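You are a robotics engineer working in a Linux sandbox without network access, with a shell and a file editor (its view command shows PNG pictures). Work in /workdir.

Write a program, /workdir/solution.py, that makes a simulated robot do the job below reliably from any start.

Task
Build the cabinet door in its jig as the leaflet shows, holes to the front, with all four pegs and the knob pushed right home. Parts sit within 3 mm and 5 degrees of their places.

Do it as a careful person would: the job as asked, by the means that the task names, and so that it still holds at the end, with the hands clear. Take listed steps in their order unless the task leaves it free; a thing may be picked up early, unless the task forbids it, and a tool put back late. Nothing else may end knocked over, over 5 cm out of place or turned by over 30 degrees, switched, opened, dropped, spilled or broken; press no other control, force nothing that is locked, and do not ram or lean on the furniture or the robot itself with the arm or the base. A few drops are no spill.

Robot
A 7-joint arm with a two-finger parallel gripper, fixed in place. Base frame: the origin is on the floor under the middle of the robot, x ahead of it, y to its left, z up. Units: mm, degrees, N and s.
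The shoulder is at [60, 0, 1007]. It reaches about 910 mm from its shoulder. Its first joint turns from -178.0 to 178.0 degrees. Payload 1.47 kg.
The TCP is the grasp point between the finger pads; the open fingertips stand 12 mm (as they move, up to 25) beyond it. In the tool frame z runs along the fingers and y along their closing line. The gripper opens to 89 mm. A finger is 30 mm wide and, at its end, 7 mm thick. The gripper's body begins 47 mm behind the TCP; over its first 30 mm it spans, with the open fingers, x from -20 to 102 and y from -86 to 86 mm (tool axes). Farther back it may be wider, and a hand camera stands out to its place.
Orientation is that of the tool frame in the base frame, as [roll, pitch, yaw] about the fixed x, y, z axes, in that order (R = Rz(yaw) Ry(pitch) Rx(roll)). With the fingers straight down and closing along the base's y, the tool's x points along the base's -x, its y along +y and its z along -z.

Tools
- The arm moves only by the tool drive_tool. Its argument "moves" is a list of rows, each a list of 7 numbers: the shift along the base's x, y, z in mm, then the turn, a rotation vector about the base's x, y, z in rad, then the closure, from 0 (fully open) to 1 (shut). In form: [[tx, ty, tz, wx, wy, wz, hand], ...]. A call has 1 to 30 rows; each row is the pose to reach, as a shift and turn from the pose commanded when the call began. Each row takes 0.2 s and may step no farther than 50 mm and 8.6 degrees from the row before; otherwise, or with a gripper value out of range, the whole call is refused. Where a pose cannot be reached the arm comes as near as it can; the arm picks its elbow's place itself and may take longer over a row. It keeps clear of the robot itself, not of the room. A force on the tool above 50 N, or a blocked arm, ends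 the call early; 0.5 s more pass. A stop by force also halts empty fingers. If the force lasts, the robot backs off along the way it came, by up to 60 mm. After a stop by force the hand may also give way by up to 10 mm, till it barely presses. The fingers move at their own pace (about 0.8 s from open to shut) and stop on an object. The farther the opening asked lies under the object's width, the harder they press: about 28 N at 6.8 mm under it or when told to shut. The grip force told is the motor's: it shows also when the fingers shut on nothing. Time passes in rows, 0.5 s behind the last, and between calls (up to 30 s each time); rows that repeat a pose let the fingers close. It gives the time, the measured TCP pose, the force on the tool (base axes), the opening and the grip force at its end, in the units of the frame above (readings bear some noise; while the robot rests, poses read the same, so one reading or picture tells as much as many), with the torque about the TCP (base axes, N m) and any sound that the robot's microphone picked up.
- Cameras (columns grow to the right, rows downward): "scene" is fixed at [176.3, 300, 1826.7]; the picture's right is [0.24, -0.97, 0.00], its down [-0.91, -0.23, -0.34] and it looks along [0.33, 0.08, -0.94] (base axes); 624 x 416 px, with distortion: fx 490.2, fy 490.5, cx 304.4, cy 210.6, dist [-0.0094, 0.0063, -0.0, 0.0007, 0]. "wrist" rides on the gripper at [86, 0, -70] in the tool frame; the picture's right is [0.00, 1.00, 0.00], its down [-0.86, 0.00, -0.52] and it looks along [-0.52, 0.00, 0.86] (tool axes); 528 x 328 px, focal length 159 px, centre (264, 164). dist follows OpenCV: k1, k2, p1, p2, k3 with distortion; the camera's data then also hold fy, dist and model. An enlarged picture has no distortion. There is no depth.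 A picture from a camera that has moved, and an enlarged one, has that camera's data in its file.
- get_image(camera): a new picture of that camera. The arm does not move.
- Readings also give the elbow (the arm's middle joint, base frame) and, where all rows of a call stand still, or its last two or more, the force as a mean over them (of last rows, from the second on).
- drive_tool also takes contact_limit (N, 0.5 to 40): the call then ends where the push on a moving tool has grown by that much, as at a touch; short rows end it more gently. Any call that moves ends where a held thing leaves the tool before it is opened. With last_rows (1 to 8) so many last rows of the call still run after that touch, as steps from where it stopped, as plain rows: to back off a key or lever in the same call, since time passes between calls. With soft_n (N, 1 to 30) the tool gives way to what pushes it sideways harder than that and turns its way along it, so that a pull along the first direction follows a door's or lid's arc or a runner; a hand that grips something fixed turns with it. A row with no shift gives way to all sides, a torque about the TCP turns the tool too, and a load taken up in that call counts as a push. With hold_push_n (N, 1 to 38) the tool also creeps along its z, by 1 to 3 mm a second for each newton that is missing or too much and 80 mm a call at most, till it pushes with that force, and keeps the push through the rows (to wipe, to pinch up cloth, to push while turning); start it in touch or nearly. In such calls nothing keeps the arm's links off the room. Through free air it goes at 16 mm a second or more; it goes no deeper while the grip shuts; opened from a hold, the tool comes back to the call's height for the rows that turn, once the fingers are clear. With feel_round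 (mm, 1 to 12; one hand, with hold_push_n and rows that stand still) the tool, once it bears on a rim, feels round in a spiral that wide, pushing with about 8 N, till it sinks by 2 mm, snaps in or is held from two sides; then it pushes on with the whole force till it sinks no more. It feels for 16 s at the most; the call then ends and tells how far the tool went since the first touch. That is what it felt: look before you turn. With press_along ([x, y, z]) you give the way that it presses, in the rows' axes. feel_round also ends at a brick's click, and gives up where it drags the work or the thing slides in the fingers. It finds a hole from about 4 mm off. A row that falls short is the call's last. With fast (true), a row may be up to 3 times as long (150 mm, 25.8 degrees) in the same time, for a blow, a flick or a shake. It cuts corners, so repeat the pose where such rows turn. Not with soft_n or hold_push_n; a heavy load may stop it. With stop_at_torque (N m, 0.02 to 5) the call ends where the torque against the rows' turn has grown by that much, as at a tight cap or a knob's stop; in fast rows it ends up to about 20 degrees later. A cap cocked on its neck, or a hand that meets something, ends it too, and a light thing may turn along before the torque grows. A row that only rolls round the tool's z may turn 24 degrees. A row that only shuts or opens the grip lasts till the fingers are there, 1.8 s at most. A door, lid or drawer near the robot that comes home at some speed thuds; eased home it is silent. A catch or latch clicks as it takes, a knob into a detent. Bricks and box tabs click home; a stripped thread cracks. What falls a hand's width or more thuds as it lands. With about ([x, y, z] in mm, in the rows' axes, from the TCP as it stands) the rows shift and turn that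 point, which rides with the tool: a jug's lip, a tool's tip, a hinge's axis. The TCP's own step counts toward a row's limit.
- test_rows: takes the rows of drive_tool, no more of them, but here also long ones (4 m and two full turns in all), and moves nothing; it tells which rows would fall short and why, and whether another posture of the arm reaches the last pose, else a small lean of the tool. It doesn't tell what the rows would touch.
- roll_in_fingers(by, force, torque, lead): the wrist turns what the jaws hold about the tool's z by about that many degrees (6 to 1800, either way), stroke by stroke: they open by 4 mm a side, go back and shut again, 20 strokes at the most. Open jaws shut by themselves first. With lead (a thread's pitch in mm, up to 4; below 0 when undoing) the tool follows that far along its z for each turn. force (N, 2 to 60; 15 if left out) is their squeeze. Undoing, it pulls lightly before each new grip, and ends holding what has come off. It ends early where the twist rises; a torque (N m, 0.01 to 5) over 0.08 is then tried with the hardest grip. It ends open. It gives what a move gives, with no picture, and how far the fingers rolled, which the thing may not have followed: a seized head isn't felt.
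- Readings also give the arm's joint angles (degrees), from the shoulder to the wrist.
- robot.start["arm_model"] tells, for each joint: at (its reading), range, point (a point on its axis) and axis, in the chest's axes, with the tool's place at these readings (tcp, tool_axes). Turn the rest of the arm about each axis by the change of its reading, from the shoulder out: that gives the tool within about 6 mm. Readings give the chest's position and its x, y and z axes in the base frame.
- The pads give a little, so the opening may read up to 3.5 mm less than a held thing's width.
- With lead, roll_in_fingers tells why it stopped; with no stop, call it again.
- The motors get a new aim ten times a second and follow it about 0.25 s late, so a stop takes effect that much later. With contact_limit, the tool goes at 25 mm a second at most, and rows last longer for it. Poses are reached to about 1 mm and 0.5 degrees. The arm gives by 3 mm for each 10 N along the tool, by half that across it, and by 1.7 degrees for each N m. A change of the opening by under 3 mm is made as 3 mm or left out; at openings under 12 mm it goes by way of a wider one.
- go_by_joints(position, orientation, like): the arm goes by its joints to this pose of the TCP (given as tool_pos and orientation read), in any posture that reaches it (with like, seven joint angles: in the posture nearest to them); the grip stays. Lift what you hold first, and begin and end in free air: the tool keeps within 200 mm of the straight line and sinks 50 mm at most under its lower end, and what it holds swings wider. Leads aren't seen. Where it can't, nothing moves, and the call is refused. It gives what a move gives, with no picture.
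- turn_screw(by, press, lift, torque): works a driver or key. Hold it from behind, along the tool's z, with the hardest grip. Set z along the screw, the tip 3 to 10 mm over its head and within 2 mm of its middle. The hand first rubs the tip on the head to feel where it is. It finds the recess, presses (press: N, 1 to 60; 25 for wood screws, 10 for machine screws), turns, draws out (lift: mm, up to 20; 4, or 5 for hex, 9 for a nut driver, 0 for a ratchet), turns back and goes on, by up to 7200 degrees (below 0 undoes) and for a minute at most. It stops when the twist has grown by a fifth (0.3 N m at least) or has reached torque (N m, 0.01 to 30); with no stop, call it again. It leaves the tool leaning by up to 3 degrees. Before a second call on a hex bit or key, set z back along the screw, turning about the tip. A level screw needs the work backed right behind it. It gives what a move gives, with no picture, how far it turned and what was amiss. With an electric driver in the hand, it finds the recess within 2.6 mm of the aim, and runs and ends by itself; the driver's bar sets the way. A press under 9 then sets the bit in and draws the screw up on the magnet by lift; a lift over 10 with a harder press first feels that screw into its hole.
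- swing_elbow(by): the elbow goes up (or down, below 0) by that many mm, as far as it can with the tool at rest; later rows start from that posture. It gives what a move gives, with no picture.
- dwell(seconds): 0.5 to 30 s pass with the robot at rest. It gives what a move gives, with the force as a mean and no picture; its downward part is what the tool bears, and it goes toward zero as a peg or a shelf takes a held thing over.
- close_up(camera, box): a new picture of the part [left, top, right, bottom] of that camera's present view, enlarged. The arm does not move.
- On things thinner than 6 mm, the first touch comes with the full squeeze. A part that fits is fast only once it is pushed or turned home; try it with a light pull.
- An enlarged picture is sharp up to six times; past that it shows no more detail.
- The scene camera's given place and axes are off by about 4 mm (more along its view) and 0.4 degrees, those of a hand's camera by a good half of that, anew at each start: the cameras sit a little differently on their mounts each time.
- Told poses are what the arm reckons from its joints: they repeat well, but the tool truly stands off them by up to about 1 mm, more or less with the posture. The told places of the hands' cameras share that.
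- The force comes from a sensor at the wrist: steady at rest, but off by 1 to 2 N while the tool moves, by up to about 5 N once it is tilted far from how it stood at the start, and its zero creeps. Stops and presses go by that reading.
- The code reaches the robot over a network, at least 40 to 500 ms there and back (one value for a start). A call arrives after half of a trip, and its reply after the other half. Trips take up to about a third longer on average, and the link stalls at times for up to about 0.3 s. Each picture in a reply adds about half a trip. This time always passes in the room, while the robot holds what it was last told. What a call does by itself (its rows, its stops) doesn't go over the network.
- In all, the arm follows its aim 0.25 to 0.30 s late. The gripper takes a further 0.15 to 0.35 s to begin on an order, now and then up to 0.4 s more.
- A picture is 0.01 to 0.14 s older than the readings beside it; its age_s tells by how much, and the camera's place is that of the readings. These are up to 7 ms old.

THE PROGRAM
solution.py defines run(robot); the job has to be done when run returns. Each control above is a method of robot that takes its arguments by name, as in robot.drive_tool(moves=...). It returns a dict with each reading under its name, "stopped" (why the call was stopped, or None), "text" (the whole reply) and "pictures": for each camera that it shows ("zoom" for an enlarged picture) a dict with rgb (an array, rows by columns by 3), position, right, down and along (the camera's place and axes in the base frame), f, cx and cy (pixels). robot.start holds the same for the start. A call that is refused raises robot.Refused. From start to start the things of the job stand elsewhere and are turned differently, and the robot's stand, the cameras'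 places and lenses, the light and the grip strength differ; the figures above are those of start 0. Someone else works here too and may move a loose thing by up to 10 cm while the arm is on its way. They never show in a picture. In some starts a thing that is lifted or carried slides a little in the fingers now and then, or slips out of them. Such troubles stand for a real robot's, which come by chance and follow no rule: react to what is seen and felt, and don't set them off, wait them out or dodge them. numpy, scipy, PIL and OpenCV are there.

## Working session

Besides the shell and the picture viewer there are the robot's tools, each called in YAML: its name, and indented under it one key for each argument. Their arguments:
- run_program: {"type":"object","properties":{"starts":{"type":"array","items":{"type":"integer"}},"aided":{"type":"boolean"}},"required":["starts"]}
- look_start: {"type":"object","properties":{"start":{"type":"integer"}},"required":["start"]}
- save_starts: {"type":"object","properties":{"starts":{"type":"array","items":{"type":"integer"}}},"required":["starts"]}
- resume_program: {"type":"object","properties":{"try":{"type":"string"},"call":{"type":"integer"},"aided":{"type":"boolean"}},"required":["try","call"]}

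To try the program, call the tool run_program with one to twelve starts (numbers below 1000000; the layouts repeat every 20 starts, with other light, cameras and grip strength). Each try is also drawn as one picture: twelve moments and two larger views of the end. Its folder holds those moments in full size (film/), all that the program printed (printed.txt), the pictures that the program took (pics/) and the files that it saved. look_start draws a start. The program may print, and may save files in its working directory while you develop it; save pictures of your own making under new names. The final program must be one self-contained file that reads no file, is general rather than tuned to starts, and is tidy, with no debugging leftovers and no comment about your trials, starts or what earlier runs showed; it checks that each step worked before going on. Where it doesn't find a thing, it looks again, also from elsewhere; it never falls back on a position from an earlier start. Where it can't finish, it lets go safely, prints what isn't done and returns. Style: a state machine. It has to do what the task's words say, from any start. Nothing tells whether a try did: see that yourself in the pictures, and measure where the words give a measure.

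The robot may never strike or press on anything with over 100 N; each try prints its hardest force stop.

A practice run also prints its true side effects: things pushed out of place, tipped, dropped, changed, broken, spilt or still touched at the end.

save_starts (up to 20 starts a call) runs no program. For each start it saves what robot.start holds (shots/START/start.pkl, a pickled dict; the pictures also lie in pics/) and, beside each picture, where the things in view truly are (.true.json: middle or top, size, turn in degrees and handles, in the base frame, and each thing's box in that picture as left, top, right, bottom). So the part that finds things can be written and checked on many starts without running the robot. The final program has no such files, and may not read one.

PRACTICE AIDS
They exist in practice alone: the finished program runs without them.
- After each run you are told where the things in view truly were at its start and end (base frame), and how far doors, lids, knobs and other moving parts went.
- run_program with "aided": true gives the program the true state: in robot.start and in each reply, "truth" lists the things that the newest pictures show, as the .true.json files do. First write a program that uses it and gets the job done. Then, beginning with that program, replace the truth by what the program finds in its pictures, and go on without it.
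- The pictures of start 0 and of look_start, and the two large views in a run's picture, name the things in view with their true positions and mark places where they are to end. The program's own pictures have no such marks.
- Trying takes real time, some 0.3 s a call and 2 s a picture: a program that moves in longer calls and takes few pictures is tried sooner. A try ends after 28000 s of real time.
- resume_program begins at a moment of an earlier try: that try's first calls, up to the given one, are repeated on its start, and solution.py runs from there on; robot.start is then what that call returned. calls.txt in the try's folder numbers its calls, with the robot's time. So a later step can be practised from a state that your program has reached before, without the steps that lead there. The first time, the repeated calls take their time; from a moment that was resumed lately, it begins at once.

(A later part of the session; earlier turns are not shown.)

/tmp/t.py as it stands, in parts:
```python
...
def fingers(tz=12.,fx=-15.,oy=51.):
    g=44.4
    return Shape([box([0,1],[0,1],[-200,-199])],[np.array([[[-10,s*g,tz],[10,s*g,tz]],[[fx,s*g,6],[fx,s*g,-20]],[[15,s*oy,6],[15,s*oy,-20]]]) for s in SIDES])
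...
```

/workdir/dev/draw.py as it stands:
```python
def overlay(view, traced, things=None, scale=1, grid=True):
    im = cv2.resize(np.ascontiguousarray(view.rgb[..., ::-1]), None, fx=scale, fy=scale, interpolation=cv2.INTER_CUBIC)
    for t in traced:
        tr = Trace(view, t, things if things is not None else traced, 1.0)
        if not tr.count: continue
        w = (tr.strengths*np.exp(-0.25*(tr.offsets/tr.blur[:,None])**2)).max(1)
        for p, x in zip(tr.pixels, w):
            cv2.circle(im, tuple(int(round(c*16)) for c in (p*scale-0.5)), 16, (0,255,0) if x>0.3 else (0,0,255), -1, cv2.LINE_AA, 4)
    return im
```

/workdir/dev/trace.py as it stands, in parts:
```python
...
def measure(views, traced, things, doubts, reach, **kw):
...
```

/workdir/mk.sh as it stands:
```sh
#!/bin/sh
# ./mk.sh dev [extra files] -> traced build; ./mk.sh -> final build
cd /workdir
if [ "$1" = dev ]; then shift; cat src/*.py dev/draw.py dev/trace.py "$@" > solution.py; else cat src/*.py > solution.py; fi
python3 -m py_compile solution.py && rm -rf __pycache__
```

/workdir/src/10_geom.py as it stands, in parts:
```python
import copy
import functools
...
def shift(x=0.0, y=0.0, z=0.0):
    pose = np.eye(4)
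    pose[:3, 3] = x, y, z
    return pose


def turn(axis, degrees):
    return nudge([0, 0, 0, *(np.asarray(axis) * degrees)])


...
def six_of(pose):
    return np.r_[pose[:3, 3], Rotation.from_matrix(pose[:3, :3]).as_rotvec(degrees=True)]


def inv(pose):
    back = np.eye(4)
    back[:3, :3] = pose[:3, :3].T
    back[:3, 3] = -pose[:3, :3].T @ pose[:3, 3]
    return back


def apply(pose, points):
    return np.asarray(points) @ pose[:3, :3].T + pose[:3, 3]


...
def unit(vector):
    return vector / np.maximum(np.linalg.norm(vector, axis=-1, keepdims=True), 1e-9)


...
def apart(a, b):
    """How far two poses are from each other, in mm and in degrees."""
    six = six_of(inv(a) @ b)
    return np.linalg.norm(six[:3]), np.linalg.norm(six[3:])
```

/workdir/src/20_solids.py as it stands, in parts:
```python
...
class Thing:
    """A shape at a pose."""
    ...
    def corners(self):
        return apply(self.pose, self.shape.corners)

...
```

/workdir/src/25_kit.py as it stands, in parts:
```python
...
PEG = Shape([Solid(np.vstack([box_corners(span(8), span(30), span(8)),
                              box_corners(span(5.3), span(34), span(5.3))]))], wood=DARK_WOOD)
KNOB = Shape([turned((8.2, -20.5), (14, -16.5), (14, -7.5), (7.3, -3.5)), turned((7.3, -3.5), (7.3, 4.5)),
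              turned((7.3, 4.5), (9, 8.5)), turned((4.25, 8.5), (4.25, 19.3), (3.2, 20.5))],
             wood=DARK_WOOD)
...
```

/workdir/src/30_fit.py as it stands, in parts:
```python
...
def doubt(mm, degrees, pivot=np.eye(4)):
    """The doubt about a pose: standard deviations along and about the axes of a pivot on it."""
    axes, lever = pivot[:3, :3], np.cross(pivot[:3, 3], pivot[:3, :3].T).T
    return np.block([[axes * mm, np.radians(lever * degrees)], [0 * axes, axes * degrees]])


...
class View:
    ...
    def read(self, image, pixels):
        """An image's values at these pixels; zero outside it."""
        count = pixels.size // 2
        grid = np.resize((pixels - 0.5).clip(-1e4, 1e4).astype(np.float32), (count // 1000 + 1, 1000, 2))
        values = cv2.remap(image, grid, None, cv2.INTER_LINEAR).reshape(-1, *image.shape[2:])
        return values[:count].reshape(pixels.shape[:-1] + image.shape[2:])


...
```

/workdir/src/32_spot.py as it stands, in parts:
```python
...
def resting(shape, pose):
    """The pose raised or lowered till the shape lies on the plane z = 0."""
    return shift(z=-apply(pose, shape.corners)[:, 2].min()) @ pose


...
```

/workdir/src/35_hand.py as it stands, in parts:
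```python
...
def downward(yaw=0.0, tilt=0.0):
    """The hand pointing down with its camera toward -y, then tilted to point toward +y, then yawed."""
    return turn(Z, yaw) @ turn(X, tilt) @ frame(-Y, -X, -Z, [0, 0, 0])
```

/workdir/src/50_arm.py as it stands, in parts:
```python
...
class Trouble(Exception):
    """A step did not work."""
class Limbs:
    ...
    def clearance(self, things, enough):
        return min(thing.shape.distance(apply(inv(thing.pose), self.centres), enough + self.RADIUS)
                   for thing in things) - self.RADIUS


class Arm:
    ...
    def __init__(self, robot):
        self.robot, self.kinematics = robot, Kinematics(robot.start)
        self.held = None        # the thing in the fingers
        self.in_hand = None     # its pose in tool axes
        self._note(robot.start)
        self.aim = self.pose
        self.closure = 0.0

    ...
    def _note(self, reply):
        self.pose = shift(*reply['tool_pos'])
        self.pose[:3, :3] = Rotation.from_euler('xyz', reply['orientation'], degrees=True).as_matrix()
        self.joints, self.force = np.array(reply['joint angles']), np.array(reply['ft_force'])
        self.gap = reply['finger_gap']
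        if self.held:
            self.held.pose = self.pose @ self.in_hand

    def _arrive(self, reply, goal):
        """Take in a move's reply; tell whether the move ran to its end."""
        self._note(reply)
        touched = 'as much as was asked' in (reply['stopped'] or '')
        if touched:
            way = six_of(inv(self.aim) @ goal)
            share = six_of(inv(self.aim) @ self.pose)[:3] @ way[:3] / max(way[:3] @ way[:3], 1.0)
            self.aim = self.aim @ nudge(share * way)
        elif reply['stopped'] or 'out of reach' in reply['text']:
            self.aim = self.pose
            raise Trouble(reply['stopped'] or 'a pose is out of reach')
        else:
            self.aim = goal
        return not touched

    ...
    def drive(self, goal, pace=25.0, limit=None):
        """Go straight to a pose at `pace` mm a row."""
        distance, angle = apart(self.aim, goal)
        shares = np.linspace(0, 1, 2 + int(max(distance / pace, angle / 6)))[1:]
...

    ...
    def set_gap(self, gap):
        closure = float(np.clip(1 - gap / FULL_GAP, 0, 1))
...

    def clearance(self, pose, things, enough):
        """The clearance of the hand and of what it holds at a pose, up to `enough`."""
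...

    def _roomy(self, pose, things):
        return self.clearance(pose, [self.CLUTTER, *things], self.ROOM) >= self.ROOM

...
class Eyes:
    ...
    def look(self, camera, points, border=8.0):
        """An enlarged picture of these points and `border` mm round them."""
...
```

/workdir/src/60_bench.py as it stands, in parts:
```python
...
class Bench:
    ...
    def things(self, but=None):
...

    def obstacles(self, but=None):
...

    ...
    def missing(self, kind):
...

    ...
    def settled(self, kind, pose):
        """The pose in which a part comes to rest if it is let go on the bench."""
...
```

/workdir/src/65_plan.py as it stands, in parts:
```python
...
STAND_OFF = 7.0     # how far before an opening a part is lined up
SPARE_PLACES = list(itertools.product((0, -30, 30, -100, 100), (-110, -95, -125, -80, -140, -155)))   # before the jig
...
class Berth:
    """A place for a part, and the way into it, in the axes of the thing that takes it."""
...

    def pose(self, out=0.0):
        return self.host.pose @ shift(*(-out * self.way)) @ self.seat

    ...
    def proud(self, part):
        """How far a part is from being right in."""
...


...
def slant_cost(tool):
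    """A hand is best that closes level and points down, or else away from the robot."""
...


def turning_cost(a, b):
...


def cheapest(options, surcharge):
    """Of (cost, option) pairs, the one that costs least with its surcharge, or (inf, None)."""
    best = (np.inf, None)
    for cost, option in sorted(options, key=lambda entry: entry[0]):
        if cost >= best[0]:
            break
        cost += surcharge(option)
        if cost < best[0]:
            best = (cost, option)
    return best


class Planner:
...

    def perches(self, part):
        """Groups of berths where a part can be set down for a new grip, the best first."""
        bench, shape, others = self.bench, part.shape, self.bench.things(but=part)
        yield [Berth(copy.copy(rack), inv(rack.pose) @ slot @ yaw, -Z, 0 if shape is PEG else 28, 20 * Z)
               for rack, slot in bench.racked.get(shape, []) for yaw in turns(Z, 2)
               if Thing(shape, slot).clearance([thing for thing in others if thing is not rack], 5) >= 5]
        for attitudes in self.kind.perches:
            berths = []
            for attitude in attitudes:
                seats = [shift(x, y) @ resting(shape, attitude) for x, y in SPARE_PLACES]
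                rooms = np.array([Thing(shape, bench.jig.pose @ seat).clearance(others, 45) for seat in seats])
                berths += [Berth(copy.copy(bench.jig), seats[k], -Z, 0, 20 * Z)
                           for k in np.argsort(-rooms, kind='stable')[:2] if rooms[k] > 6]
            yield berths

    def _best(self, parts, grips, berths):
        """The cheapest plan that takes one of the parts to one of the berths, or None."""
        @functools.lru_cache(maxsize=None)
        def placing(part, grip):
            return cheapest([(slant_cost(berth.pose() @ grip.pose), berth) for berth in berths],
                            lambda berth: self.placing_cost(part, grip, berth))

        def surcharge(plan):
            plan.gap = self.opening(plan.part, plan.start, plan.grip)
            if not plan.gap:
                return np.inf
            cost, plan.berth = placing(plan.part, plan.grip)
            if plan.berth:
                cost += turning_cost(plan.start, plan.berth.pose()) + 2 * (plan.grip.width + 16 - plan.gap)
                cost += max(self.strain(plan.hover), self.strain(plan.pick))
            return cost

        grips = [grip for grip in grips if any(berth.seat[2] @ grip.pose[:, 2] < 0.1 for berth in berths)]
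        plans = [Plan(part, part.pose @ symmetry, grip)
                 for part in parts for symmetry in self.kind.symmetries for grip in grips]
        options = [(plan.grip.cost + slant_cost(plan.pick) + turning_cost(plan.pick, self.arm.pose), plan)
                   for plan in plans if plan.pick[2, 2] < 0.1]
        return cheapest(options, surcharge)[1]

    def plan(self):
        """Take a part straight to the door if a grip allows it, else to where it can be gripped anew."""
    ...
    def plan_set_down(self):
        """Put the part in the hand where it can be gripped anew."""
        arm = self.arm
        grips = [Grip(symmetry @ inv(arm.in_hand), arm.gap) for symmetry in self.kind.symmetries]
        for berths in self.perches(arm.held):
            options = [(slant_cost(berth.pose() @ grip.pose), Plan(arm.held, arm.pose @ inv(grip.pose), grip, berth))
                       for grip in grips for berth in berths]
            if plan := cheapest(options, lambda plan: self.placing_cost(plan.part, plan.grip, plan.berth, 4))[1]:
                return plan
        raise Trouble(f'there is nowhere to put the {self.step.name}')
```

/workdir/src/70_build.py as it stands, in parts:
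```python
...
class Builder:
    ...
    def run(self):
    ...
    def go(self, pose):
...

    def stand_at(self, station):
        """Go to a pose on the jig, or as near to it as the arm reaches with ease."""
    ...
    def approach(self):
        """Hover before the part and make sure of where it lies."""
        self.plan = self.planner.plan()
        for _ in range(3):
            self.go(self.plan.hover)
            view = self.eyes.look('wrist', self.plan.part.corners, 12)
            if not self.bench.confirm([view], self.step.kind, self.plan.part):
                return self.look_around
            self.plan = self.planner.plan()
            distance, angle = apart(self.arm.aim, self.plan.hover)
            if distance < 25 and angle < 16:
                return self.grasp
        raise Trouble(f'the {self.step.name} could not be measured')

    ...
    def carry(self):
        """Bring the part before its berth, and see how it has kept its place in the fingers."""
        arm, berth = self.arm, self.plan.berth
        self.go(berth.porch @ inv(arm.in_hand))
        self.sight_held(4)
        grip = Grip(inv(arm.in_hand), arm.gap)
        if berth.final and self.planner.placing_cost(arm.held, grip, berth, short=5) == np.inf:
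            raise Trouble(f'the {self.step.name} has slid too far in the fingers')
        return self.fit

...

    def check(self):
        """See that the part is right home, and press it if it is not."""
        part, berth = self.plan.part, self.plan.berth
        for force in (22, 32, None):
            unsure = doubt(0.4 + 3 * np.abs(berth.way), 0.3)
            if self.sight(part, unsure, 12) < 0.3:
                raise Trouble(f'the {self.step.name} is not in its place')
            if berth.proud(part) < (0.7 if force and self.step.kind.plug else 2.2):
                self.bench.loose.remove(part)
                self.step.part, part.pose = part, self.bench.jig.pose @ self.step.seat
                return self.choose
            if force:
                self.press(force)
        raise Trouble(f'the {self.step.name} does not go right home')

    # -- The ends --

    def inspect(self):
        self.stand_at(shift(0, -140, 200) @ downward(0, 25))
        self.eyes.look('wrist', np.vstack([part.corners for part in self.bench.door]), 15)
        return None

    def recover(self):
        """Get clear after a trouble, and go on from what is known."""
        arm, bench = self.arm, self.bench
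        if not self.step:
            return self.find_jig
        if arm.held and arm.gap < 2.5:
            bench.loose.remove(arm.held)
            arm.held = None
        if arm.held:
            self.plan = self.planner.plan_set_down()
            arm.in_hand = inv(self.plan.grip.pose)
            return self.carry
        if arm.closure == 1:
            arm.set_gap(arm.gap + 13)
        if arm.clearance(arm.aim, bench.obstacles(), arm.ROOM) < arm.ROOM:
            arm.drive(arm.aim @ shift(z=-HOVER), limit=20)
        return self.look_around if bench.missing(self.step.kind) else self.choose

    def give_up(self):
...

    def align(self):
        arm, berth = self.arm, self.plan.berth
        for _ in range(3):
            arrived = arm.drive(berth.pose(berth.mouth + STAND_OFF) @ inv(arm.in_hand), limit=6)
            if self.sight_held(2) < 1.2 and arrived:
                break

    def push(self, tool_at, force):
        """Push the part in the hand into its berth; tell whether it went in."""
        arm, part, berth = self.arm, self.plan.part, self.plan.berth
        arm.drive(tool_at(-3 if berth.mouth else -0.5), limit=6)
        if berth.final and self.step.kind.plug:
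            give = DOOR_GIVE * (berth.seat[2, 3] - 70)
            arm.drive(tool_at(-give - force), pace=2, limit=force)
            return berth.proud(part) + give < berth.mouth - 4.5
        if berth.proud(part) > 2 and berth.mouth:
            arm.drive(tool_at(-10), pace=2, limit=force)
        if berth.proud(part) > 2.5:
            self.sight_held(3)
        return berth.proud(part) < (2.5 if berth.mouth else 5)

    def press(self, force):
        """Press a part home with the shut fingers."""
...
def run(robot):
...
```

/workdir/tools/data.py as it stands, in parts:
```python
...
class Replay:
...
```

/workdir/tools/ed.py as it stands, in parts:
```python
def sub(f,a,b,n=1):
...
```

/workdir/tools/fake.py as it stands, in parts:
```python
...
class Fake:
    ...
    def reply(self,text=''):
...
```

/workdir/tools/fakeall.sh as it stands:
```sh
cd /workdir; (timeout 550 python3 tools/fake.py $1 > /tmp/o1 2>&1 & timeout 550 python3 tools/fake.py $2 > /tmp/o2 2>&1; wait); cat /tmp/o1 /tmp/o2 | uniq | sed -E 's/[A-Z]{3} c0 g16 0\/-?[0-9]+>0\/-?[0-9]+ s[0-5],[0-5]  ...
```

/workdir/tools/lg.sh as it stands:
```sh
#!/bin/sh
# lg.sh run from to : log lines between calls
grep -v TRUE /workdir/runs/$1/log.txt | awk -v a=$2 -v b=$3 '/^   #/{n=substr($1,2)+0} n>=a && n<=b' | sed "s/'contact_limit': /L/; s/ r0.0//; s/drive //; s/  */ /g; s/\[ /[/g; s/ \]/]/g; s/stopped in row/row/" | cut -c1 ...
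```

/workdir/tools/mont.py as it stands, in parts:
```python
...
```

```bash
cd /workdir && for r in 016_start1 016_start6 016_start12 016_start0 014_start6; do echo $r; grep -E "^== (fit|press)|heard" runs/$r/log.txt | grep -B1 heard | grep -v "^--" | sed 's/cpu.*//; s/drive.*-> //' | cut -c1-150; done; sh tools/lg.sh 016_start12 190 240 170
```

```text
016_start1
== fit knob 
   #351 t554 [ 70.4 -24.9 240.5] F [-0.1 -7.1  0.9] gap 27.9 heard: snap / stopped in row 9: touch  
016_start6
== fit knob stile 
   #209 t345 [-84.2 -97.8 203.7] F [ 0.1  0.  -0.2] gap 0.0 heard: thud / stopped in row 12: the held thing left the tool; the commanded pose is now t
== fit upper left peg 
   #333 t572 [ -51.3 -116.9  204.8] F [ 0.1  0.1 -0.6] gap 0.0 heard: thud / stopped in row 6: the held thing left the tool; the commanded pose is now
== fit knob 
   #421 t726 [ 69.5 -34.1 236. ] F [-0.  -8.   2.7] gap 28.1 heard: snap / stopped in row 9: touch  
016_start12
016_start0
014_start6
 #190 t302 n9 [-0. 0. -125.] -> [194.7 -192.4 96.4] F [0.9 0.1 0.3] gap 34.3 [30 17 -20 127 50 22 106]
 M031 confirm sup 0.89 sh 0.92 n 76 PEG at [197. -143.4 25.8] d [-1.88 -0.9 0.47] [0.47 1.01 0.04]
== grasp lower left peg cpu 33
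 #192 t303 n1 [0. 0. 0.] -> [194.6 -192.5 96.4] F [0.5 0.3 0.2] gap 24.5 
 #193 t304 n1 [-0.59 -1.48 -1.38] r1.1 -> [194.3 -193.9 95.4] F [0.6 -0.3 0.5] gap 24.5 
 #194 t308 n3 [1.42 25.51 -54.29] {L8.0} -> [195.5 -169.4 40.7] F [0.6 -0. 0.4] gap 24.5 
 #195 t309 n1 [0. 0. 0.] -> [195.9 -168.9 41.2] F [1.9 -1.4 1.9] gap 8.0 
 #196 t311 n4 [0. -0. 35.] -> [194.8 -169. 75.5] F [0.6 -0. 0.2] gap 8.0 
== carry lower left peg cpu 33
 #197 t312 n2 [0. -0. 25.] -> [195.5 -169.3 100.8] F [0.6 -0.3 -0.2] gap 8.0 
 #198 t317 n18 [-103.59 34.7 1.42] r125.6 -> [92.5 -134.3 102.] F [1. -0. 0.] gap 8.0 [27 15 -4 127 26 20 12]
 #199 t321 n17 [-105.1 22.53 14.04] r118.7 -> [-12.8 -111.7 116.5] F [0.5 0.1 -0.1] gap 8.0 [18 12 16 131 3 16 -76]
 #200 t325 n17 [-114.37 2.71 18.79] r118.7 -> [-127.3 -109.3 134.7] F [0.6 0.1 0.1] gap 8.0 [13 9 33 134 -20 14 -163]
 #201 t327 n4 [-0. 0. -50.] -> [-127.9 -109. 85.] F [1. 0.1 0.2] gap 8.0 
 M032 sight_held sup 0.57 sh 0.71 n 282 PEG at [-128.1 -83.2 69.8] d [-0.37 0.75 -0.15] [0.04 -0.07 0.33] | door at [-0.2 0.1 0.3] d [-0.17 0.11 0.33] [-0.23 -0.02 -0.19]
== fit lower left peg cpu 33
 #204 t330 n3 [-0.14 50.11 0.7] r0.6 {L6.0} -> [-127.1 -58.7 85.3] F [0.9 -0.1 -0.2] gap 8.0 
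 M033 sight_held sup 0.57 sh 0.66 n 388 PEG at [-127.3 -32.7 70.2] d [-0.1 0.29 0.2] [0.16 -0.05 -0.05] | door at [-0.3 0.5 0.3] d [-0.15 0.38 0.01] [0.04 -0.02 -0.04] | 
 #207 t332 n1 [-0.08 0.17 -0.2] r0.1 -> [-127. -58.7 85.3] F [0.8 -0.1 -0.4] gap 8.0 
 #208 t334 n1 [0.1 25. -0.08] {L6.0} -> [-127.6 -45.9 85.2] F [0.5 1.9 -0.1] gap 8.0 row 1: touch 
 #209 t337 n13 [0.1 24.6 -0.08] {L15.0} -> [-127.7 -34.8 84.7] F [0.3 -1.1 0.6] gap 8.0 row 11: touch 
== release lower left peg cpu 33
 #210 t338 n1 [0. 0. 0.] -> [-127.7 -34.6 85.1] F [0.6 -0. 0.2] gap 24.0 
 #211 t340 n5 [-0.14 -24.98 54.55] -> [-127.6 -59.6 139.7] F [0.8 -0.1 -0.5] gap 24.0 
== check lower left peg cpu 33
 M034 check sup 0.55 sh 0.62 n 398 PEG at [-127.5 -11.5 70.5] d [0.44 -1.25 0.17] [0.03 0.01 0.] | door at [0. 0.7 -0.1] d [0.36 0.22 -0.41] [-0.02 -0.01 -0.16] | cam [0.
== press lower left peg cpu 33
 #214 t343 n1 [0. 0. 0.] -> [-127.6 -59.4 139.8] F [0.6 0.1 0.] gap 0.0 
 #215 t344 n1 [-0.43 -31.59 -4.46] r5.2 -> [-128.7 -91.5 135.9] F [0.7 -0. 0.2] gap 0.0 
 #216 t347 n3 [0.24 29.81 -52.07] {L6.0} -> [-128. -61.6 82.7] F [1. -0.1 0.2] gap 0.0 
 #217 t350 n21 [0.28 41.84 -0.15] {L22.0} -> [-128.1 -50.7 82.7] F [0.8 -2.7 1.3] gap 0.0 row 12: touch 
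 #218 t351 n3 [-0.07 -10.92 0.04] -> [-127.7 -60.2 83.5] F [0.9 -0.1 0.3] gap 0.0 
 #219 t353 n5 [-0.24 -29.81 52.07] -> [-127.9 -90.5 134.9] F [0.7 -0.1 0.1] gap 0.0 
 #220 t354 n1 [0. 0. 0.] -> [-128. -90.3 134.7] F [0.7 0.1 0.] gap 29.9 
 M035 check sup 0.55 sh 0.65 n 448 PEG at [-128.1 -12. 70.1] d [-0.67 -0.46 -0.36] [0.1 -0.05 -0.04] | door at [-0.4 0.8 0.1] d [-0.42 0.13 0.12] [0.03 -0.03 -0.01] | cam
== press lower left peg cpu 34
 #223 t357 n1 [0. 0. 0.] -> [-128. -90.3 134.7] F [0.8 0.2 0.3] gap 0.0 
 #224 t358 n1 [-0.51 -0.5 0.02] -> [-128.4 -90.5 134.6] F [1.1 0.2 0.2] gap 0.0 
 #225 t361 n3 [0.27 29.84 -52.05] {L6.0} -> [-128.8 -61.3 83.3] F [0.2 -0.1 0.4] gap 0.0 
 #226 t365 n14 [0.19 27.19 -0.08] {L32.0} -> [-128.5 -50.7 82.6] F [0.7 -5. 2.2] gap 0.0 row 13: touch 
 #227 t366 n3 [-0.08 -11.39 0.03] -> [-127.4 -60.4 83.3] F [1.1 -0.1 0.] gap 0.0 
 #228 t368 n4 [-0.27 -29.84 52.05] -> [-128.4 -90.6 134.9] F [0.5 -0.2 0.1] gap 0.0 
 #229 t370 n1 [0. 0. 0.] -> [-128.3 -90.5 135.] F [0.7 -0.3 0.2] gap 29.9 
 M036 check sup 0.52 sh 0.59 n 448 PEG at [-127.9 -11.6 69.9] d [0.2 0.39 -0.18] [0.08 -0.02 0.06] | door at [-0.2 1. 0.1] d [0.19 0.17 0.06] [-0.01 -0. -0.02] | cam [-0.
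!! TROUBLE the lower left peg does not go right home
== recover lower left peg cpu 34
== approach lower left peg cpu 34
 #232 t372 n1 [0.48 29.87 2.75] r4.8 -> [-128.5 -60.5 137.9] F [0.8 -0. 0.3] gap 29.9 
 M037 confirm sup 0.67 sh 0.80 n 57 PEG at [-128.3 -10.4 69.9] d [-0.37 1.18 0.] [2.24 0.38 1.03]
== grasp lower left peg cpu 34
 #234 t373 n1 [0. 0. 0.] -> [-127.9 -60.9 137.7] F [0.8 -0.2 -0.3] gap 24.0 
 #235 t374 n1 [1.01 -1.44 -2.02] r2.5 -> [-126.8 -62.2 136.6] F [0.4 -0.1 -0.1] gap 24.0 
 #236 t378 n3 [-0.65 27.47 -53.34] {L8.0} -> [-127.6 -35.2 82.3] F [0.6 0.1 0.1] gap 24.0 
 #237 t379 n1 [0. 0. 0.] -> [-127.6 -35.3 82.5] F [0.7 -0.1 0.1] gap 8.0 
 #238 t381 n4 [0. 0. 35.] -> [-127.8 -35.5 116.1] F [0.8 -2.6 -4.] gap 8.3 
== carry lower left peg cpu 34
!! TROUBLE there is no free way
== recover lower left peg cpu 34
== carry lower left peg cpu 34
!! TROUBLE there is no free way
== recover lower left peg cpu 34
== carry lower left peg cpu 35
!! TROUBLE there is no free way
== recover lower left peg cpu 35
== carry lower left peg cpu 35
!! TROUBLE there is no free way
== recover lower left peg cpu 35
== carry lower left peg cpu 35
!! TROUBLE there is no free way
== recover lower left peg cpu 35
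== carry lower left peg cpu 35
!! TROUBLE there is no free way
== recover lower left peg cpu 35
== carry lower left peg cpu 35
!! TROUBLE there is no free way
== recover lower left peg cpu 35
== carry lower left peg cpu 35
!! TROUBLE there is no free way
== give_up lower left peg cpu 35
```

```bash
cd /workdir && sed -n 145,176p runs/016_start0/log.txt | cut -c1-170; python3 tools/mont.py /tmp/a.png 1 1 runs/016_start0/m016.jpg runs/016_start0/m018.jpg
```

```text
== approach right rail cpu 21
   #87 t154 drive n1 [-0.  0. 25.] r0.0  -> [  0.6   0.1 280.1] F [-0.3  0.3  0.7] gap 35.3  
   #88 t158 drive n14 [-246.15   -2.26   -3.11] r91.5  -> [-245.6   -2.1  276.1] F [-0.3 -0.  -0.4] gap 35.3  [  64   35   12   66  -17   64 -147]
   #89 t160 drive n6 [  0.   0. -85.] r0.0  -> [-244.7   -1.8  191.5] F [-0.1  0.1  0.1] gap 35.3  
  M015 confirm sup 0.72 sh 0.80 n 149 END_RAIL at [-245.5   20.2   89.1] d [-0.18 -0.08  0.38] [-0.15 -0.09  0.52]
== grasp right rail cpu 22
   #91 t162 drive n1 [0. 0. 0.] r0.0  -> [-245.    -2.   191.8] F [-0.1  0.1 -0.2] gap 61.2  
   #92 t163 drive n1 [-0.14  0.18  0.44] r0.5  -> [-245.6   -1.8  191.9] F [-0.1  0.2  0.1] gap 61.2  
   #93 t167 drive n3 [ -0.15  18.54 -57.06] r0.0 {'contact_limit': 8.0} -> [-245.6   17.3  135. ] F [-0.   0.1 -0.2] gap 61.2  
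   #94 t169 drive n1 [0. 0. 0.] r0.0  -> [-245.6   17.2  135.1] F [-0.1 -0.  -0.1] gap 44.8  
      TRUE end rail [-245.8   19.6   88.7] y-179 t90
   #95 t171 drive n4 [ 0.  0. 35.] r0.0  -> [-245.7   16.4  170.2] F [-0.   0.3 -0.8] gap 44.8  
      TRUE end rail [-245.1   18.9  100.7] y-180 t90
== carry right rail cpu 22
   #96 t174 drive n6 [ -0.   0. 125.] r0.0  -> [-245.2   16.3  294.2] F [-0.3  0.3 -0.9] gap 44.8  
      TRUE end rail [-245.1   18.9  224.7] y-180 t90
   #97 t179 drive n18 [126.56   4.15   8.61] r124.8  -> [-119.3   20.8  304.3] F [-0.4  0.1 -0.7] gap 44.8  [ 65  30  -7  70  -2  65 -40]
      TRUE end rail [-134.1   50.7  242.7] y54 t116
   #98 t183 drive n17 [126.7  -23.09   3.68] r117.9  -> [  7.8  -2.2 306.7] F [-0.2  0.2 -0.7] gap 44.8  [ 70  21 -26  84   9  60  60]
      TRUE end rail [ 25.   26.  244.7] y-61 t116
   #99 t188 drive n17 [119.72 -51.22  -1.42] r117.9  -> [126.9 -53.8 306. ] F [ 0.   0.  -0.2] gap 44.8  [ 80  13 -49  98  16  56 161]
      TRUE end rail [126.9 -51.8 235.7] y-180 t90
   #100 t190 drive n6 [ -0.  -0. -85.] r0.0  -> [127.1 -53.2 220.5] F [-0.1  0.3 -0.8] gap 44.8  
      TRUE end rail [127.6 -51.1 150.7] y-180 t90
  M016 sight_held sup 0.43 sh 0.45 n 569 END_RAIL at [125.6 -58.6 168.1] d [-1.52 -8.7  -6.68] [-2.47  0.1   0.12] | door at [-0.2  0.2 -0.2] d [-0.2   0.22 -0.21] [-0.2 
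== fit right rail cpu 23
   #104 t195 drive n3 [ 1.15 57.28  6.73] r2.3 {'contact_limit': 6.0} -> [128.1   3.8 227.3] F [-0.1 -0.6 -0.2] gap 44.8  
      TRUE end rail [127.6  -0.2 157.7] y-180 t99
      TRUE end rail [128.3  -0.9 157.7] y-180 t99
  M017 sight_held sup 0.31 sh 0.24 n 566 END_RAIL at [127.5  -0.3 179.1] d [ 0.93 -0.85  4.37] [-5.06 -0.55  0.07] | door at [ 0.1 -0.1 -0.3] d [ 0.33 -0.32 -0.1 ] [ 0.04
  M018 sight_held sup 0.39 sh 0.34 n 555 END_RAIL at [127.8   0.2 171.9] d [ 1.16 -0.38 -2.78] [-6.6  -0.33 -0.01] | door at [ 0.2 -0.1 -0.3] d [ 0.04 -0.02 -0.02] [-0.02
!! TROUBLE the right rail is not seen in the fingers
```

View /tmp/a.png

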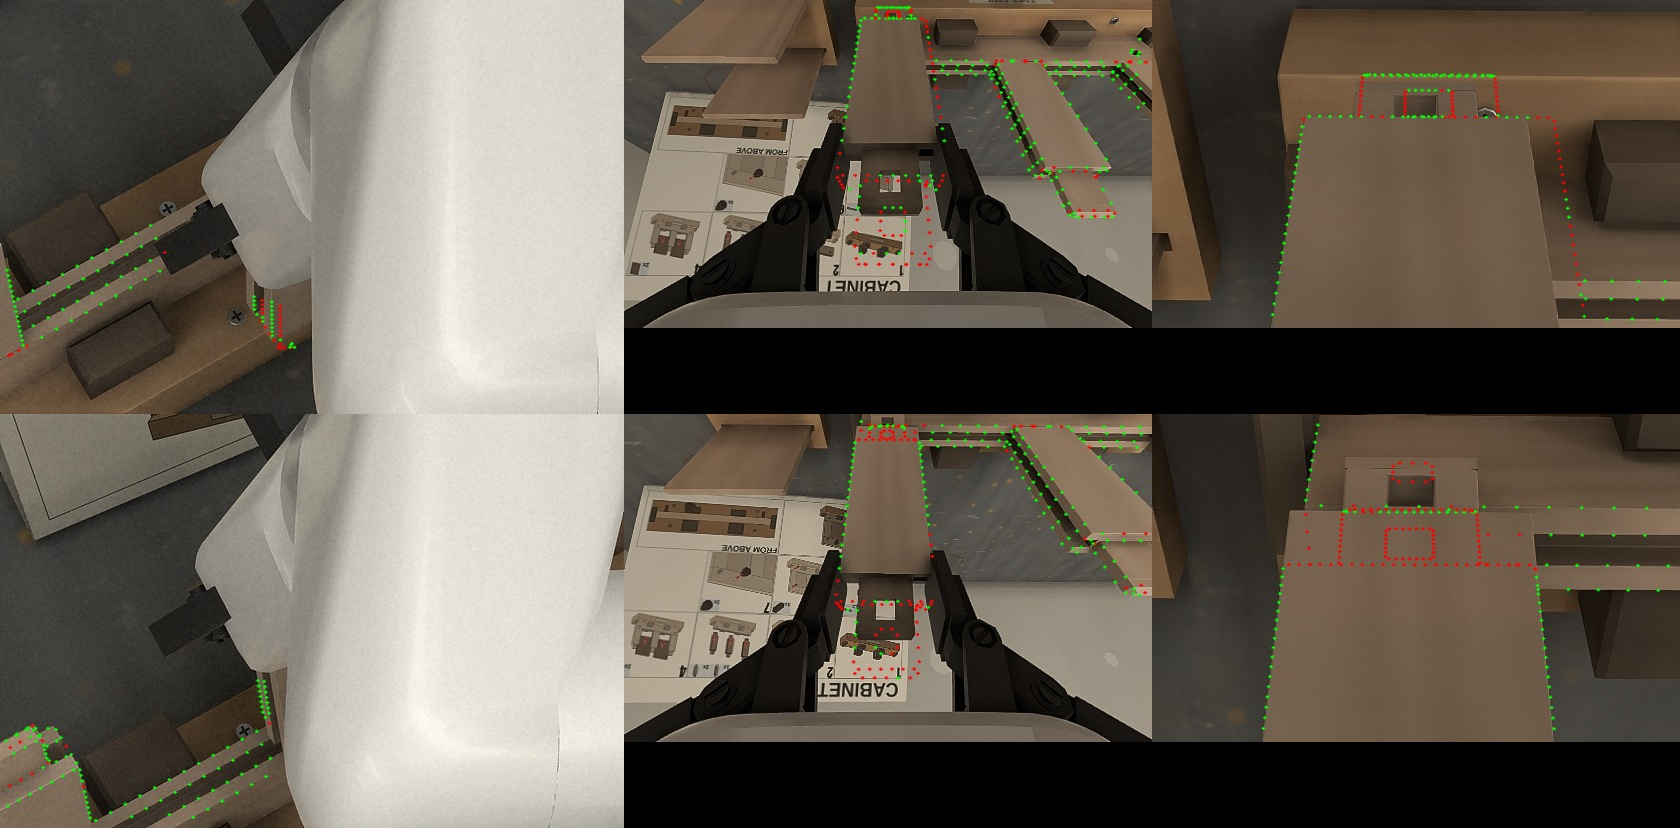

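```bash
cd /workdir && grep -n "force and" src/70_build.py; cat > /tmp/d.py <<'E'
exec(open('/workdir/tools/data.py').read())
_p=Berth.proud
def p(self,part):
    r=_p(self,part)
    if part.shape is PEG: print('proud',r, six_of(inv(b.bench.jig.pose)@self.host.pose), apply(inv(b.bench.jig.pose),part.place))
    return r
Berth.proud=p
b=Builder(Replay('016_start12'))
try: b.run()
except EndOfRecord: pass
E
python3 /tmp/d.py 2>&1 | tail -22; grep "TRUE" runs/016_start12/log.txt | tail -42 | head -32
```

```text
181:            if berth.proud(part) < (0.7 if force and self.step.kind.plug else 2.2):
proud -1.3242201607819197 [-0.33  0.49  0.34 -0.19 -0.03 -0.22] [-127.87   -8.96   69.3 ]
proud 1.8456936132787405 [ 0.03  0.7  -0.07 -0.21 -0.05 -0.38] [-127.47  -11.54   70.47]
proud 1.8456936132787405 [ 0.03  0.7  -0.07 -0.21 -0.05 -0.38] [-127.47  -11.54   70.47]
proud 2.4353986334880346 [-0.39  0.84  0.05 -0.18 -0.07 -0.4 ] [-128.13  -12.     70.11]
proud 2.4353986334880346 [-0.39  0.84  0.05 -0.18 -0.07 -0.4 ] [-128.13  -12.     70.11]
proud 2.2662768886439153 [-0.2   1.01  0.12 -0.18 -0.08 -0.42] [-127.93  -11.61   69.92]
check: the lower left peg does not go right home
carry: there is no free way
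carry: there is no free way
carry: there is no free way
carry: there is no free way
carry: there is no free way
carry: there is no free way
carry: there is no free way
carry: there is no free way
Not done: lower left peg, lower right peg, upper left peg, upper right peg, knob
      TRUE door panel [ 62.6 -49.9 292.6] y1 t90
      TRUE door panel [ 63.   -1.8 290.6] y-0 t90
      TRUE door panel [ 63.7  -1.1 291.6] y-0 t90
      TRUE door panel [ 64.4  -0.4 140.6] y-0 t90
      TRUE middle rail [ -0.6   0.1 140.6] y-1 t90
      TRUE door panel [ 64.4  -0.4 139.6] y-0 t90
      TRUE knob stile [   1.5 -183.1   23.6] y-3 t90
      TRUE knob stile [   0.8 -183.8   58.6] y-3 t90
      TRUE knob stile [   0.8 -183.8   83.6] y-3 t90
      TRUE knob stile [ -1.7 -50.1 253.6] y-0 t90
      TRUE knob stile [ -1.7 -50.1 252.6] y-0 t90
      TRUE knob stile [  0.8   0.1 254.6] y-0 t90
      TRUE knob stile [  0.8   0.1 253.6] y-0 t90
      TRUE knob stile [  1.5   0.8 253.6] y-0 t90
      TRUE knob stile [  0.8   0.1 217.6] y-0 t90
      TRUE middle rail [  0.1  -0.6 140.6] y-0 t90
      TRUE square peg [ 197.7 -142.8   26.6] y-2 t90
      TRUE square peg [ 196.3 -142.8   60.6] y-2 t90
      TRUE square peg [ 197.  -143.5   85.6] y-2 t90
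      TRUE square peg [  77.6 -134.9   75.6] y125 t55
      TRUE square peg [   2.8 -110.3   90.6] y-119 t57
      TRUE square peg [-127.8  -83.1  119.6] y1 t90
      TRUE square peg [-127.8  -83.1   70.6] y1 t90
      TRUE square peg [-127.4  -32.2   70.6] y-0 t90
      TRUE square peg [-126.7  -32.9   70.6] y-0 t90
      TRUE door panel [-63.6  -0.2 139.6] y-0 t90
      TRUE end rail [-127.2    0.3  140.6] y-0 t90
      TRUE end rail [128.8  -0.2 140.6] y180 t90
      TRUE hinge stile [ 0.1 -0.6 62.6] y-0 t90
      TRUE square peg [-127.4  -19.5   70.6] y-0 t91
      TRUE door panel [ 63.7  -1.1 139.6] y-0 t90
      TRUE end rail [-127.2    1.7  140.6] y-0 t90
```

```bash
cd /workdir
cat > /tmp/e.py <<'E'
import sys; sys.path.insert(0,'/workdir/tools')
from ed import sub
sub('src/65_plan.py','''    def pose(self, out=0.0):''','''    def __post_init__(self):
        self.nominal = self.host.pose

    def pose(self, out=0.0):''')
sub('src/65_plan.py','''        options = [(plan.grip.cost + slant_cost(plan.pick) + turning_cost(plan.pick, self.arm.pose), plan)
''','''        options = [(plan.grip.cost + slant_cost(plan.pick) + moving_cost(self.arm.pose, plan.pick), plan)
''')
sub('src/65_plan.py','''def cheapest(''','''def moving_cost(a, b):
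    turning = turning_cost(a, b)
    return turning + 3 * (turning > 0.1) + np.linalg.norm((a - b)[:3, 3]) / 30


def cheapest(''')
sub('src/65_plan.py','''        """Put the part in the hand where it can be gripped anew."""''','''        """The plan that puts the part in the hand where it can be gripped anew, or None."""''')
sub('src/65_plan.py','''        raise Trouble(f'there is nowhere to put the {self.step.name}')
''','''        return None
''')
sub('src/65_plan.py','''            berths = []
            for attitude in attitudes:
                seats = [shift(x, y) @ resting(shape, attitude) for x, y in SPARE_PLACES]
                rooms = np.array([Thing(shape, bench.jig.pose @ seat).clearance(others, 45) for seat in seats])
                berths += [Berth(copy.copy(bench.jig), seats[k], -Z, 0, 20 * Z)
                           for k in np.argsort(-rooms, kind='stable')[:2] if rooms[k] > 6]
            yield berths
''','''            yield [berth for attitude in attitudes for room, berth in self.spare_places(part, attitude)[:2] if room > 6]
''')
sub('src/65_plan.py','''    def perches(self, part):''','''    def spare_places(self, part, attitude):
        """(room, berth) for a part on the bench, the roomiest first."""
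        berths = [Berth(copy.copy(self.bench.jig), shift(x, y) @ resting(part.shape, attitude), -Z, 0, 20 * Z)
                  for x, y in SPARE_PLACES]
        rooms = [Thing(part.shape, berth.pose()).clearance(self.bench.things(but=part), 45) for berth in berths]
        return sorted(zip(rooms, berths), key=lambda entry: -entry[0])

    def perches(self, part):''')
sub('src/50_arm.py','''        touched = 'as much''','''        self.snapped |= 'snap' in reply['text']
        touched = 'as much''')
sub('src/50_arm.py','''        self._note(robot.start)
''','''        self.snapped = False    # a snap has been heard
        self._note(robot.start)
''')
s=open('/workdir/src/70_build.py').read()
a=s.index('    def check(self'); b=s.index('    def align(self')
s=s[:a]+'''    def check(self):
        """See that the part is right home, and press it if it is not."""
        part, berth = self.plan.part, self.plan.berth
        for force, tolerance in ((22, 0.7), (32, 1.3), (None, 2.5)):
            if self.sight(part, doubt(0.4 + 3 * np.abs(berth.way), 0.3), 12, [part.pose, berth.pose(10)]) < 0.3:
                self.bench.loose.remove(part)
                raise Trouble(f'the {self.step.name} is not in its place')
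            silent = part.shape is KNOB and force and not self.arm.snapped
            if berth.proud(part) < (tolerance if part.shape is PEG else 2.2) and not silent:
                self.bench.loose.remove(part)
                self.step.part, part.pose = part, self.bench.jig.pose @ self.step.seat
                return self.choose
            if force:
                self.press(force)
        if self.step.kind.plug:
            return self.give_up
        raise Trouble(f'the {self.step.name} does not go right home')

    # -- The ends --

    def inspect(self):
        self.stand_at(shift(0, -140, 200) @ downward(0, 25))
        self.eyes.look('wrist', np.vstack([part.corners for part in self.bench.door]), 15)
        return None

    def recover(self):
        """Get clear after a trouble, and go on from what is known."""
        arm, bench = self.arm, self.bench
        if not self.step:
            return self.find_jig
        if arm.held and arm.gap < 2.5:
            bench.loose.remove(arm.held)
            arm.held = None
        elif self.plan:
            self.plan.grip.cost += 5
        self.back_off()
        if arm.held and self.plan.berth.final and (plan := self.planner.plan_set_down()):
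            self.plan, arm.in_hand = plan, inv(plan.grip.pose)
            return self.carry
        if arm.held:
            self.let_go()
        return self.look_around if bench.missing(self.step.kind) else self.choose

    def give_up(self):
        print('Not done:', ', '.join(step.name for step in self.steps if not step.part))
        if self.step:
            with contextlib.suppress(Trouble):
                self.back_off()
                if self.arm.held:
                    self.let_go()

    # -- Means --

    def back_off(self):
        """Draw the hand back from what it touches, with what it holds."""
        arm = self.arm
        if not arm.held and arm.closure == 1:
            arm.set_gap(arm.gap + 13)
        if arm.clearance(arm.aim, self.bench.obstacles(but=arm.held), arm.ROOM) < arm.ROOM:
            way = arm.aim[:3, 2]
            if arm.held:
                berth = self.plan.berth
                entered = apart(arm.held.pose, berth.pose())[0] < berth.mouth + 2 * STAND_OFF
                way = berth.host.pose[:3, :3] @ berth.way if entered else -Z
            arm.drive(shift(*(-50 * way)) @ arm.aim, limit=25)

    def let_go(self):
        """Lower the part in the hand onto a free place of the bench, however it sits in the fingers."""
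        arm, bench, part = self.arm, self.bench, self.arm.held
        attitude = inv(bench.jig.pose) @ part.pose
        berth = self.planner.spare_places(part, shift(*-attitude[:3, 3]) @ attitude)[0][1]
        self.go(berth.pose(50) @ inv(arm.in_hand))
        arm.drive(berth.pose(-20) @ inv(arm.in_hand), limit=5)
        arm.held = None
        part.pose = bench.settled(self.step.kind, part.pose)
        self.back_off()

    def sight(self, part, unsure, reach, guesses):
        """Measure a part together with the host of its berth; return the share of its edges that was found."""
        bench, berth = self.bench, self.plan.berth
        depths = apply(inv(berth.host.pose), part.corners) @ berth.way
        views = [self.eyes.look('scene', part.corners, 35), self.eyes.look('wrist', part.corners, 20)]
        if np.ptp(depths) > 100:
            views.append(self.eyes.look('wrist', part.corners[depths > depths.max() - 10], 30))
        others = [thing for thing in bench.things() if thing not in bench.door and thing.shape is not berth.host.shape]
        scene, results = views[0], []
        for guess in guesses:
            part.pose, berth.host.pose, scene.mount = guess, berth.nominal, copy.copy(self.eyes.mounts['scene'])
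            doubts = {part: unsure, berth.host: doubt([0.9, 0.5, 0.6], [0.6, 0.05, 0.1], shift(z=60)),
                      scene.mount: doubt(1.2, 0.1, inv(scene.pose) @ part.pose)}
            share = measure(views, [part, berth.host], others + [berth.host], doubts, reach).share
            results.append((share + 0.04 * (not results), part.pose, berth.host.pose))
            if share > 0.62:
                break
        share, part.pose, berth.host.pose = max(results, key=lambda result: result[0])
        return share

    def sight_held(self):
        """Measure the part in the hand, which may have slid down or swung in the fingers; tell how far it did."""
        arm, part = self.arm, self.arm.held
        expected, pads = part.pose, inv(arm.in_hand) @ shift(z=15)
        down = -unit(Z - arm.pose[2, 1] * arm.pose[:3, 1])
        guesses = [shift(*(slid * down)) @ expected @ pads @ turn(Y, swung) @ inv(pads)
                   for swung in (0, 14, -14) for slid in (0, 10, 20, 30)]
        if self.sight(part, doubt([4, 0.5, 4], [0.3, 4, 0.3], pads), 10 + part.shape.radius / 15, guesses) < 0.4:
            part.pose = expected
            raise Trouble(f'the {self.step.name} is not seen in the fingers')
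        arm.in_hand = inv(arm.pose) @ part.pose
        return np.abs(part.corners - apply(expected, part.shape.corners)).max()

'''+s[b:]
s=s.replace('sight_held(4)','sight_held()').replace('sight_held(2)','sight_held()').replace('sight_held(3)','sight_held()')
s=s.replace('''        for _ in range(3):
            self.go(self.plan.hover)''','''        for _ in range(4):
            self.go(self.plan.hover)''')
open('/workdir/src/70_build.py','w').write(s)
sub('src/10_geom.py','import copy','import contextlib\nimport copy')
sub('src/50_arm.py','''        return self.clearance(pose, [self.CLUTTER, *things], self.ROOM) >= self.ROOM''','''        """Whether the hand is well clear at a pose, and what it holds would be clear after sliding down."""
        return (self.clearance(pose, [self.CLUTTER, *things], self.ROOM) >= self.ROOM
                and not (self.held and self.clearance(shift(z=-25) @ pose, things, 0) < 0))''')
E
python3 /tmp/e.py; ./mk.sh dev; sh tools/fakeall.sh "4 0" "14 6" 2>&1 | cut -c1-200; cat runs/01[46]_start*/log.txt | grep -E "sight_held|check sup" | awk '{print $2,$9,$6}' | sort | awk '{k=$1" "$2; a[k]=a[k]" "$3} END{for(k in a) print k, a[k]}' | sort | cut -c1-260
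```

```text
4 15s swings 925 PAN c3 g16 15/0^>15/0^ s0,0 | KNO c14 g16 60/30^>30/90v s1,0
0 20s swings 1049 END c15 g16 18/89v>18/89v s0,0 | PAN c5 g16 15/-180^>15/-180^ s0,0 | PAN c5 g16 15/0^>15/0^ s0,0 | KNO c19 g16 45/59^>45/90v s0,1
14 21s swings 953 END c15 g16 18/89v>18/89v s0,0 | PAN c5 g16 15/0^>15/0^ s0,0 | PAN c6 g16 30/0^>30/0^ s0,0 | PEG c15 g16 25/90v>25/90v s0,10 | KNO c20 g5 29/-24>0/90 PERCH s5,0 | KNO c10 g16 0/-90>1
6 15s swings 980 PAN c3 g16 15/-180^>15/-180^ s0,0 | PEG c16 g5 25/82v>25/90v s2,0 | KNO c30 g10 14/-74>18/90v s0,0
check END_RAIL  0.53 0.57 0.58 0.65 0.70 0.71 0.73 0.73 0.74 0.74 0.76 0.83 0.84 0.88
check HINGE_STILE  0.72 0.73 0.78 0.81 0.84 0.86 0.89 0.92
check KNOB  0.58 0.62 0.65
check KNOB_STILE  0.78 0.79 0.80 0.80 0.84 0.94
check MIDDLE_RAIL  0.50 0.56 0.57 0.60 0.63 0.74 0.75 0.78
check PANEL  0.37 0.40 0.45 0.49 0.56 0.61 0.64 0.64 0.65 0.66 0.68 0.75
check PEG  0.59 0.62 0.64 0.65 0.69 0.70 0.72 0.72 0.73 0.74 0.75 0.75 0.81 0.82 0.83
sight_held END_RAIL  0.24 0.29 0.30 0.32 0.34 0.35 0.45 0.47 0.49 0.49 0.51 0.53 0.53 0.57 0.57 0.65 0.65 0.65 0.66 0.67 0.68 0.69 0.69 0.69 0.69 0.70 0.70 0.70 0.70 0.70 0.70 0.70 0.71 0.71 0.71 0.71 0.71 0.71 0.72 0.72 0.73 0.73 0.73 0.73 0.73 0.73 0.73 0.73
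sight_held HINGE_STILE  0.70 0.71 0.71 0.71 0.72 0.72 0.72 0.73 0.74 0.74 0.74 0.77 0.77 0.79 0.82 0.83 0.83 0.84
sight_held KNOB  0.51 0.53 0.54 0.56 0.62 0.64
sight_held KNOB_STILE  0.66 0.66 0.66 0.68 0.70 0.71 0.72 0.72 0.74 0.74 0.77 0.79 0.82 0.83
sight_held MIDDLE_RAIL  0.51 0.54 0.61 0.62 0.62 0.62 0.63 0.63 0.65 0.69 0.71 0.72 0.77 0.79 0.79 0.81 0.82
sight_held PANEL  0.41 0.42 0.43 0.46 0.47 0.48 0.49 0.49 0.50 0.51 0.51 0.51 0.51 0.51 0.52 0.53 0.58 0.63 0.67 0.68 0.69 0.69 0.69 0.70 0.70 0.71 0.72 0.74 0.75 0.77 0.77
sight_held PEG  0.60 0.62 0.63 0.63 0.63 0.64 0.65 0.65 0.65 0.65 0.65 0.66 0.66 0.66 0.66 0.66 0.66 0.66 0.68 0.68 0.68 0.68 0.68 0.68 0.69 0.69 0.70 0.71 0.71 0.71 0.71 0.72 0.72 0.73 0.74 0.75 0.75
```

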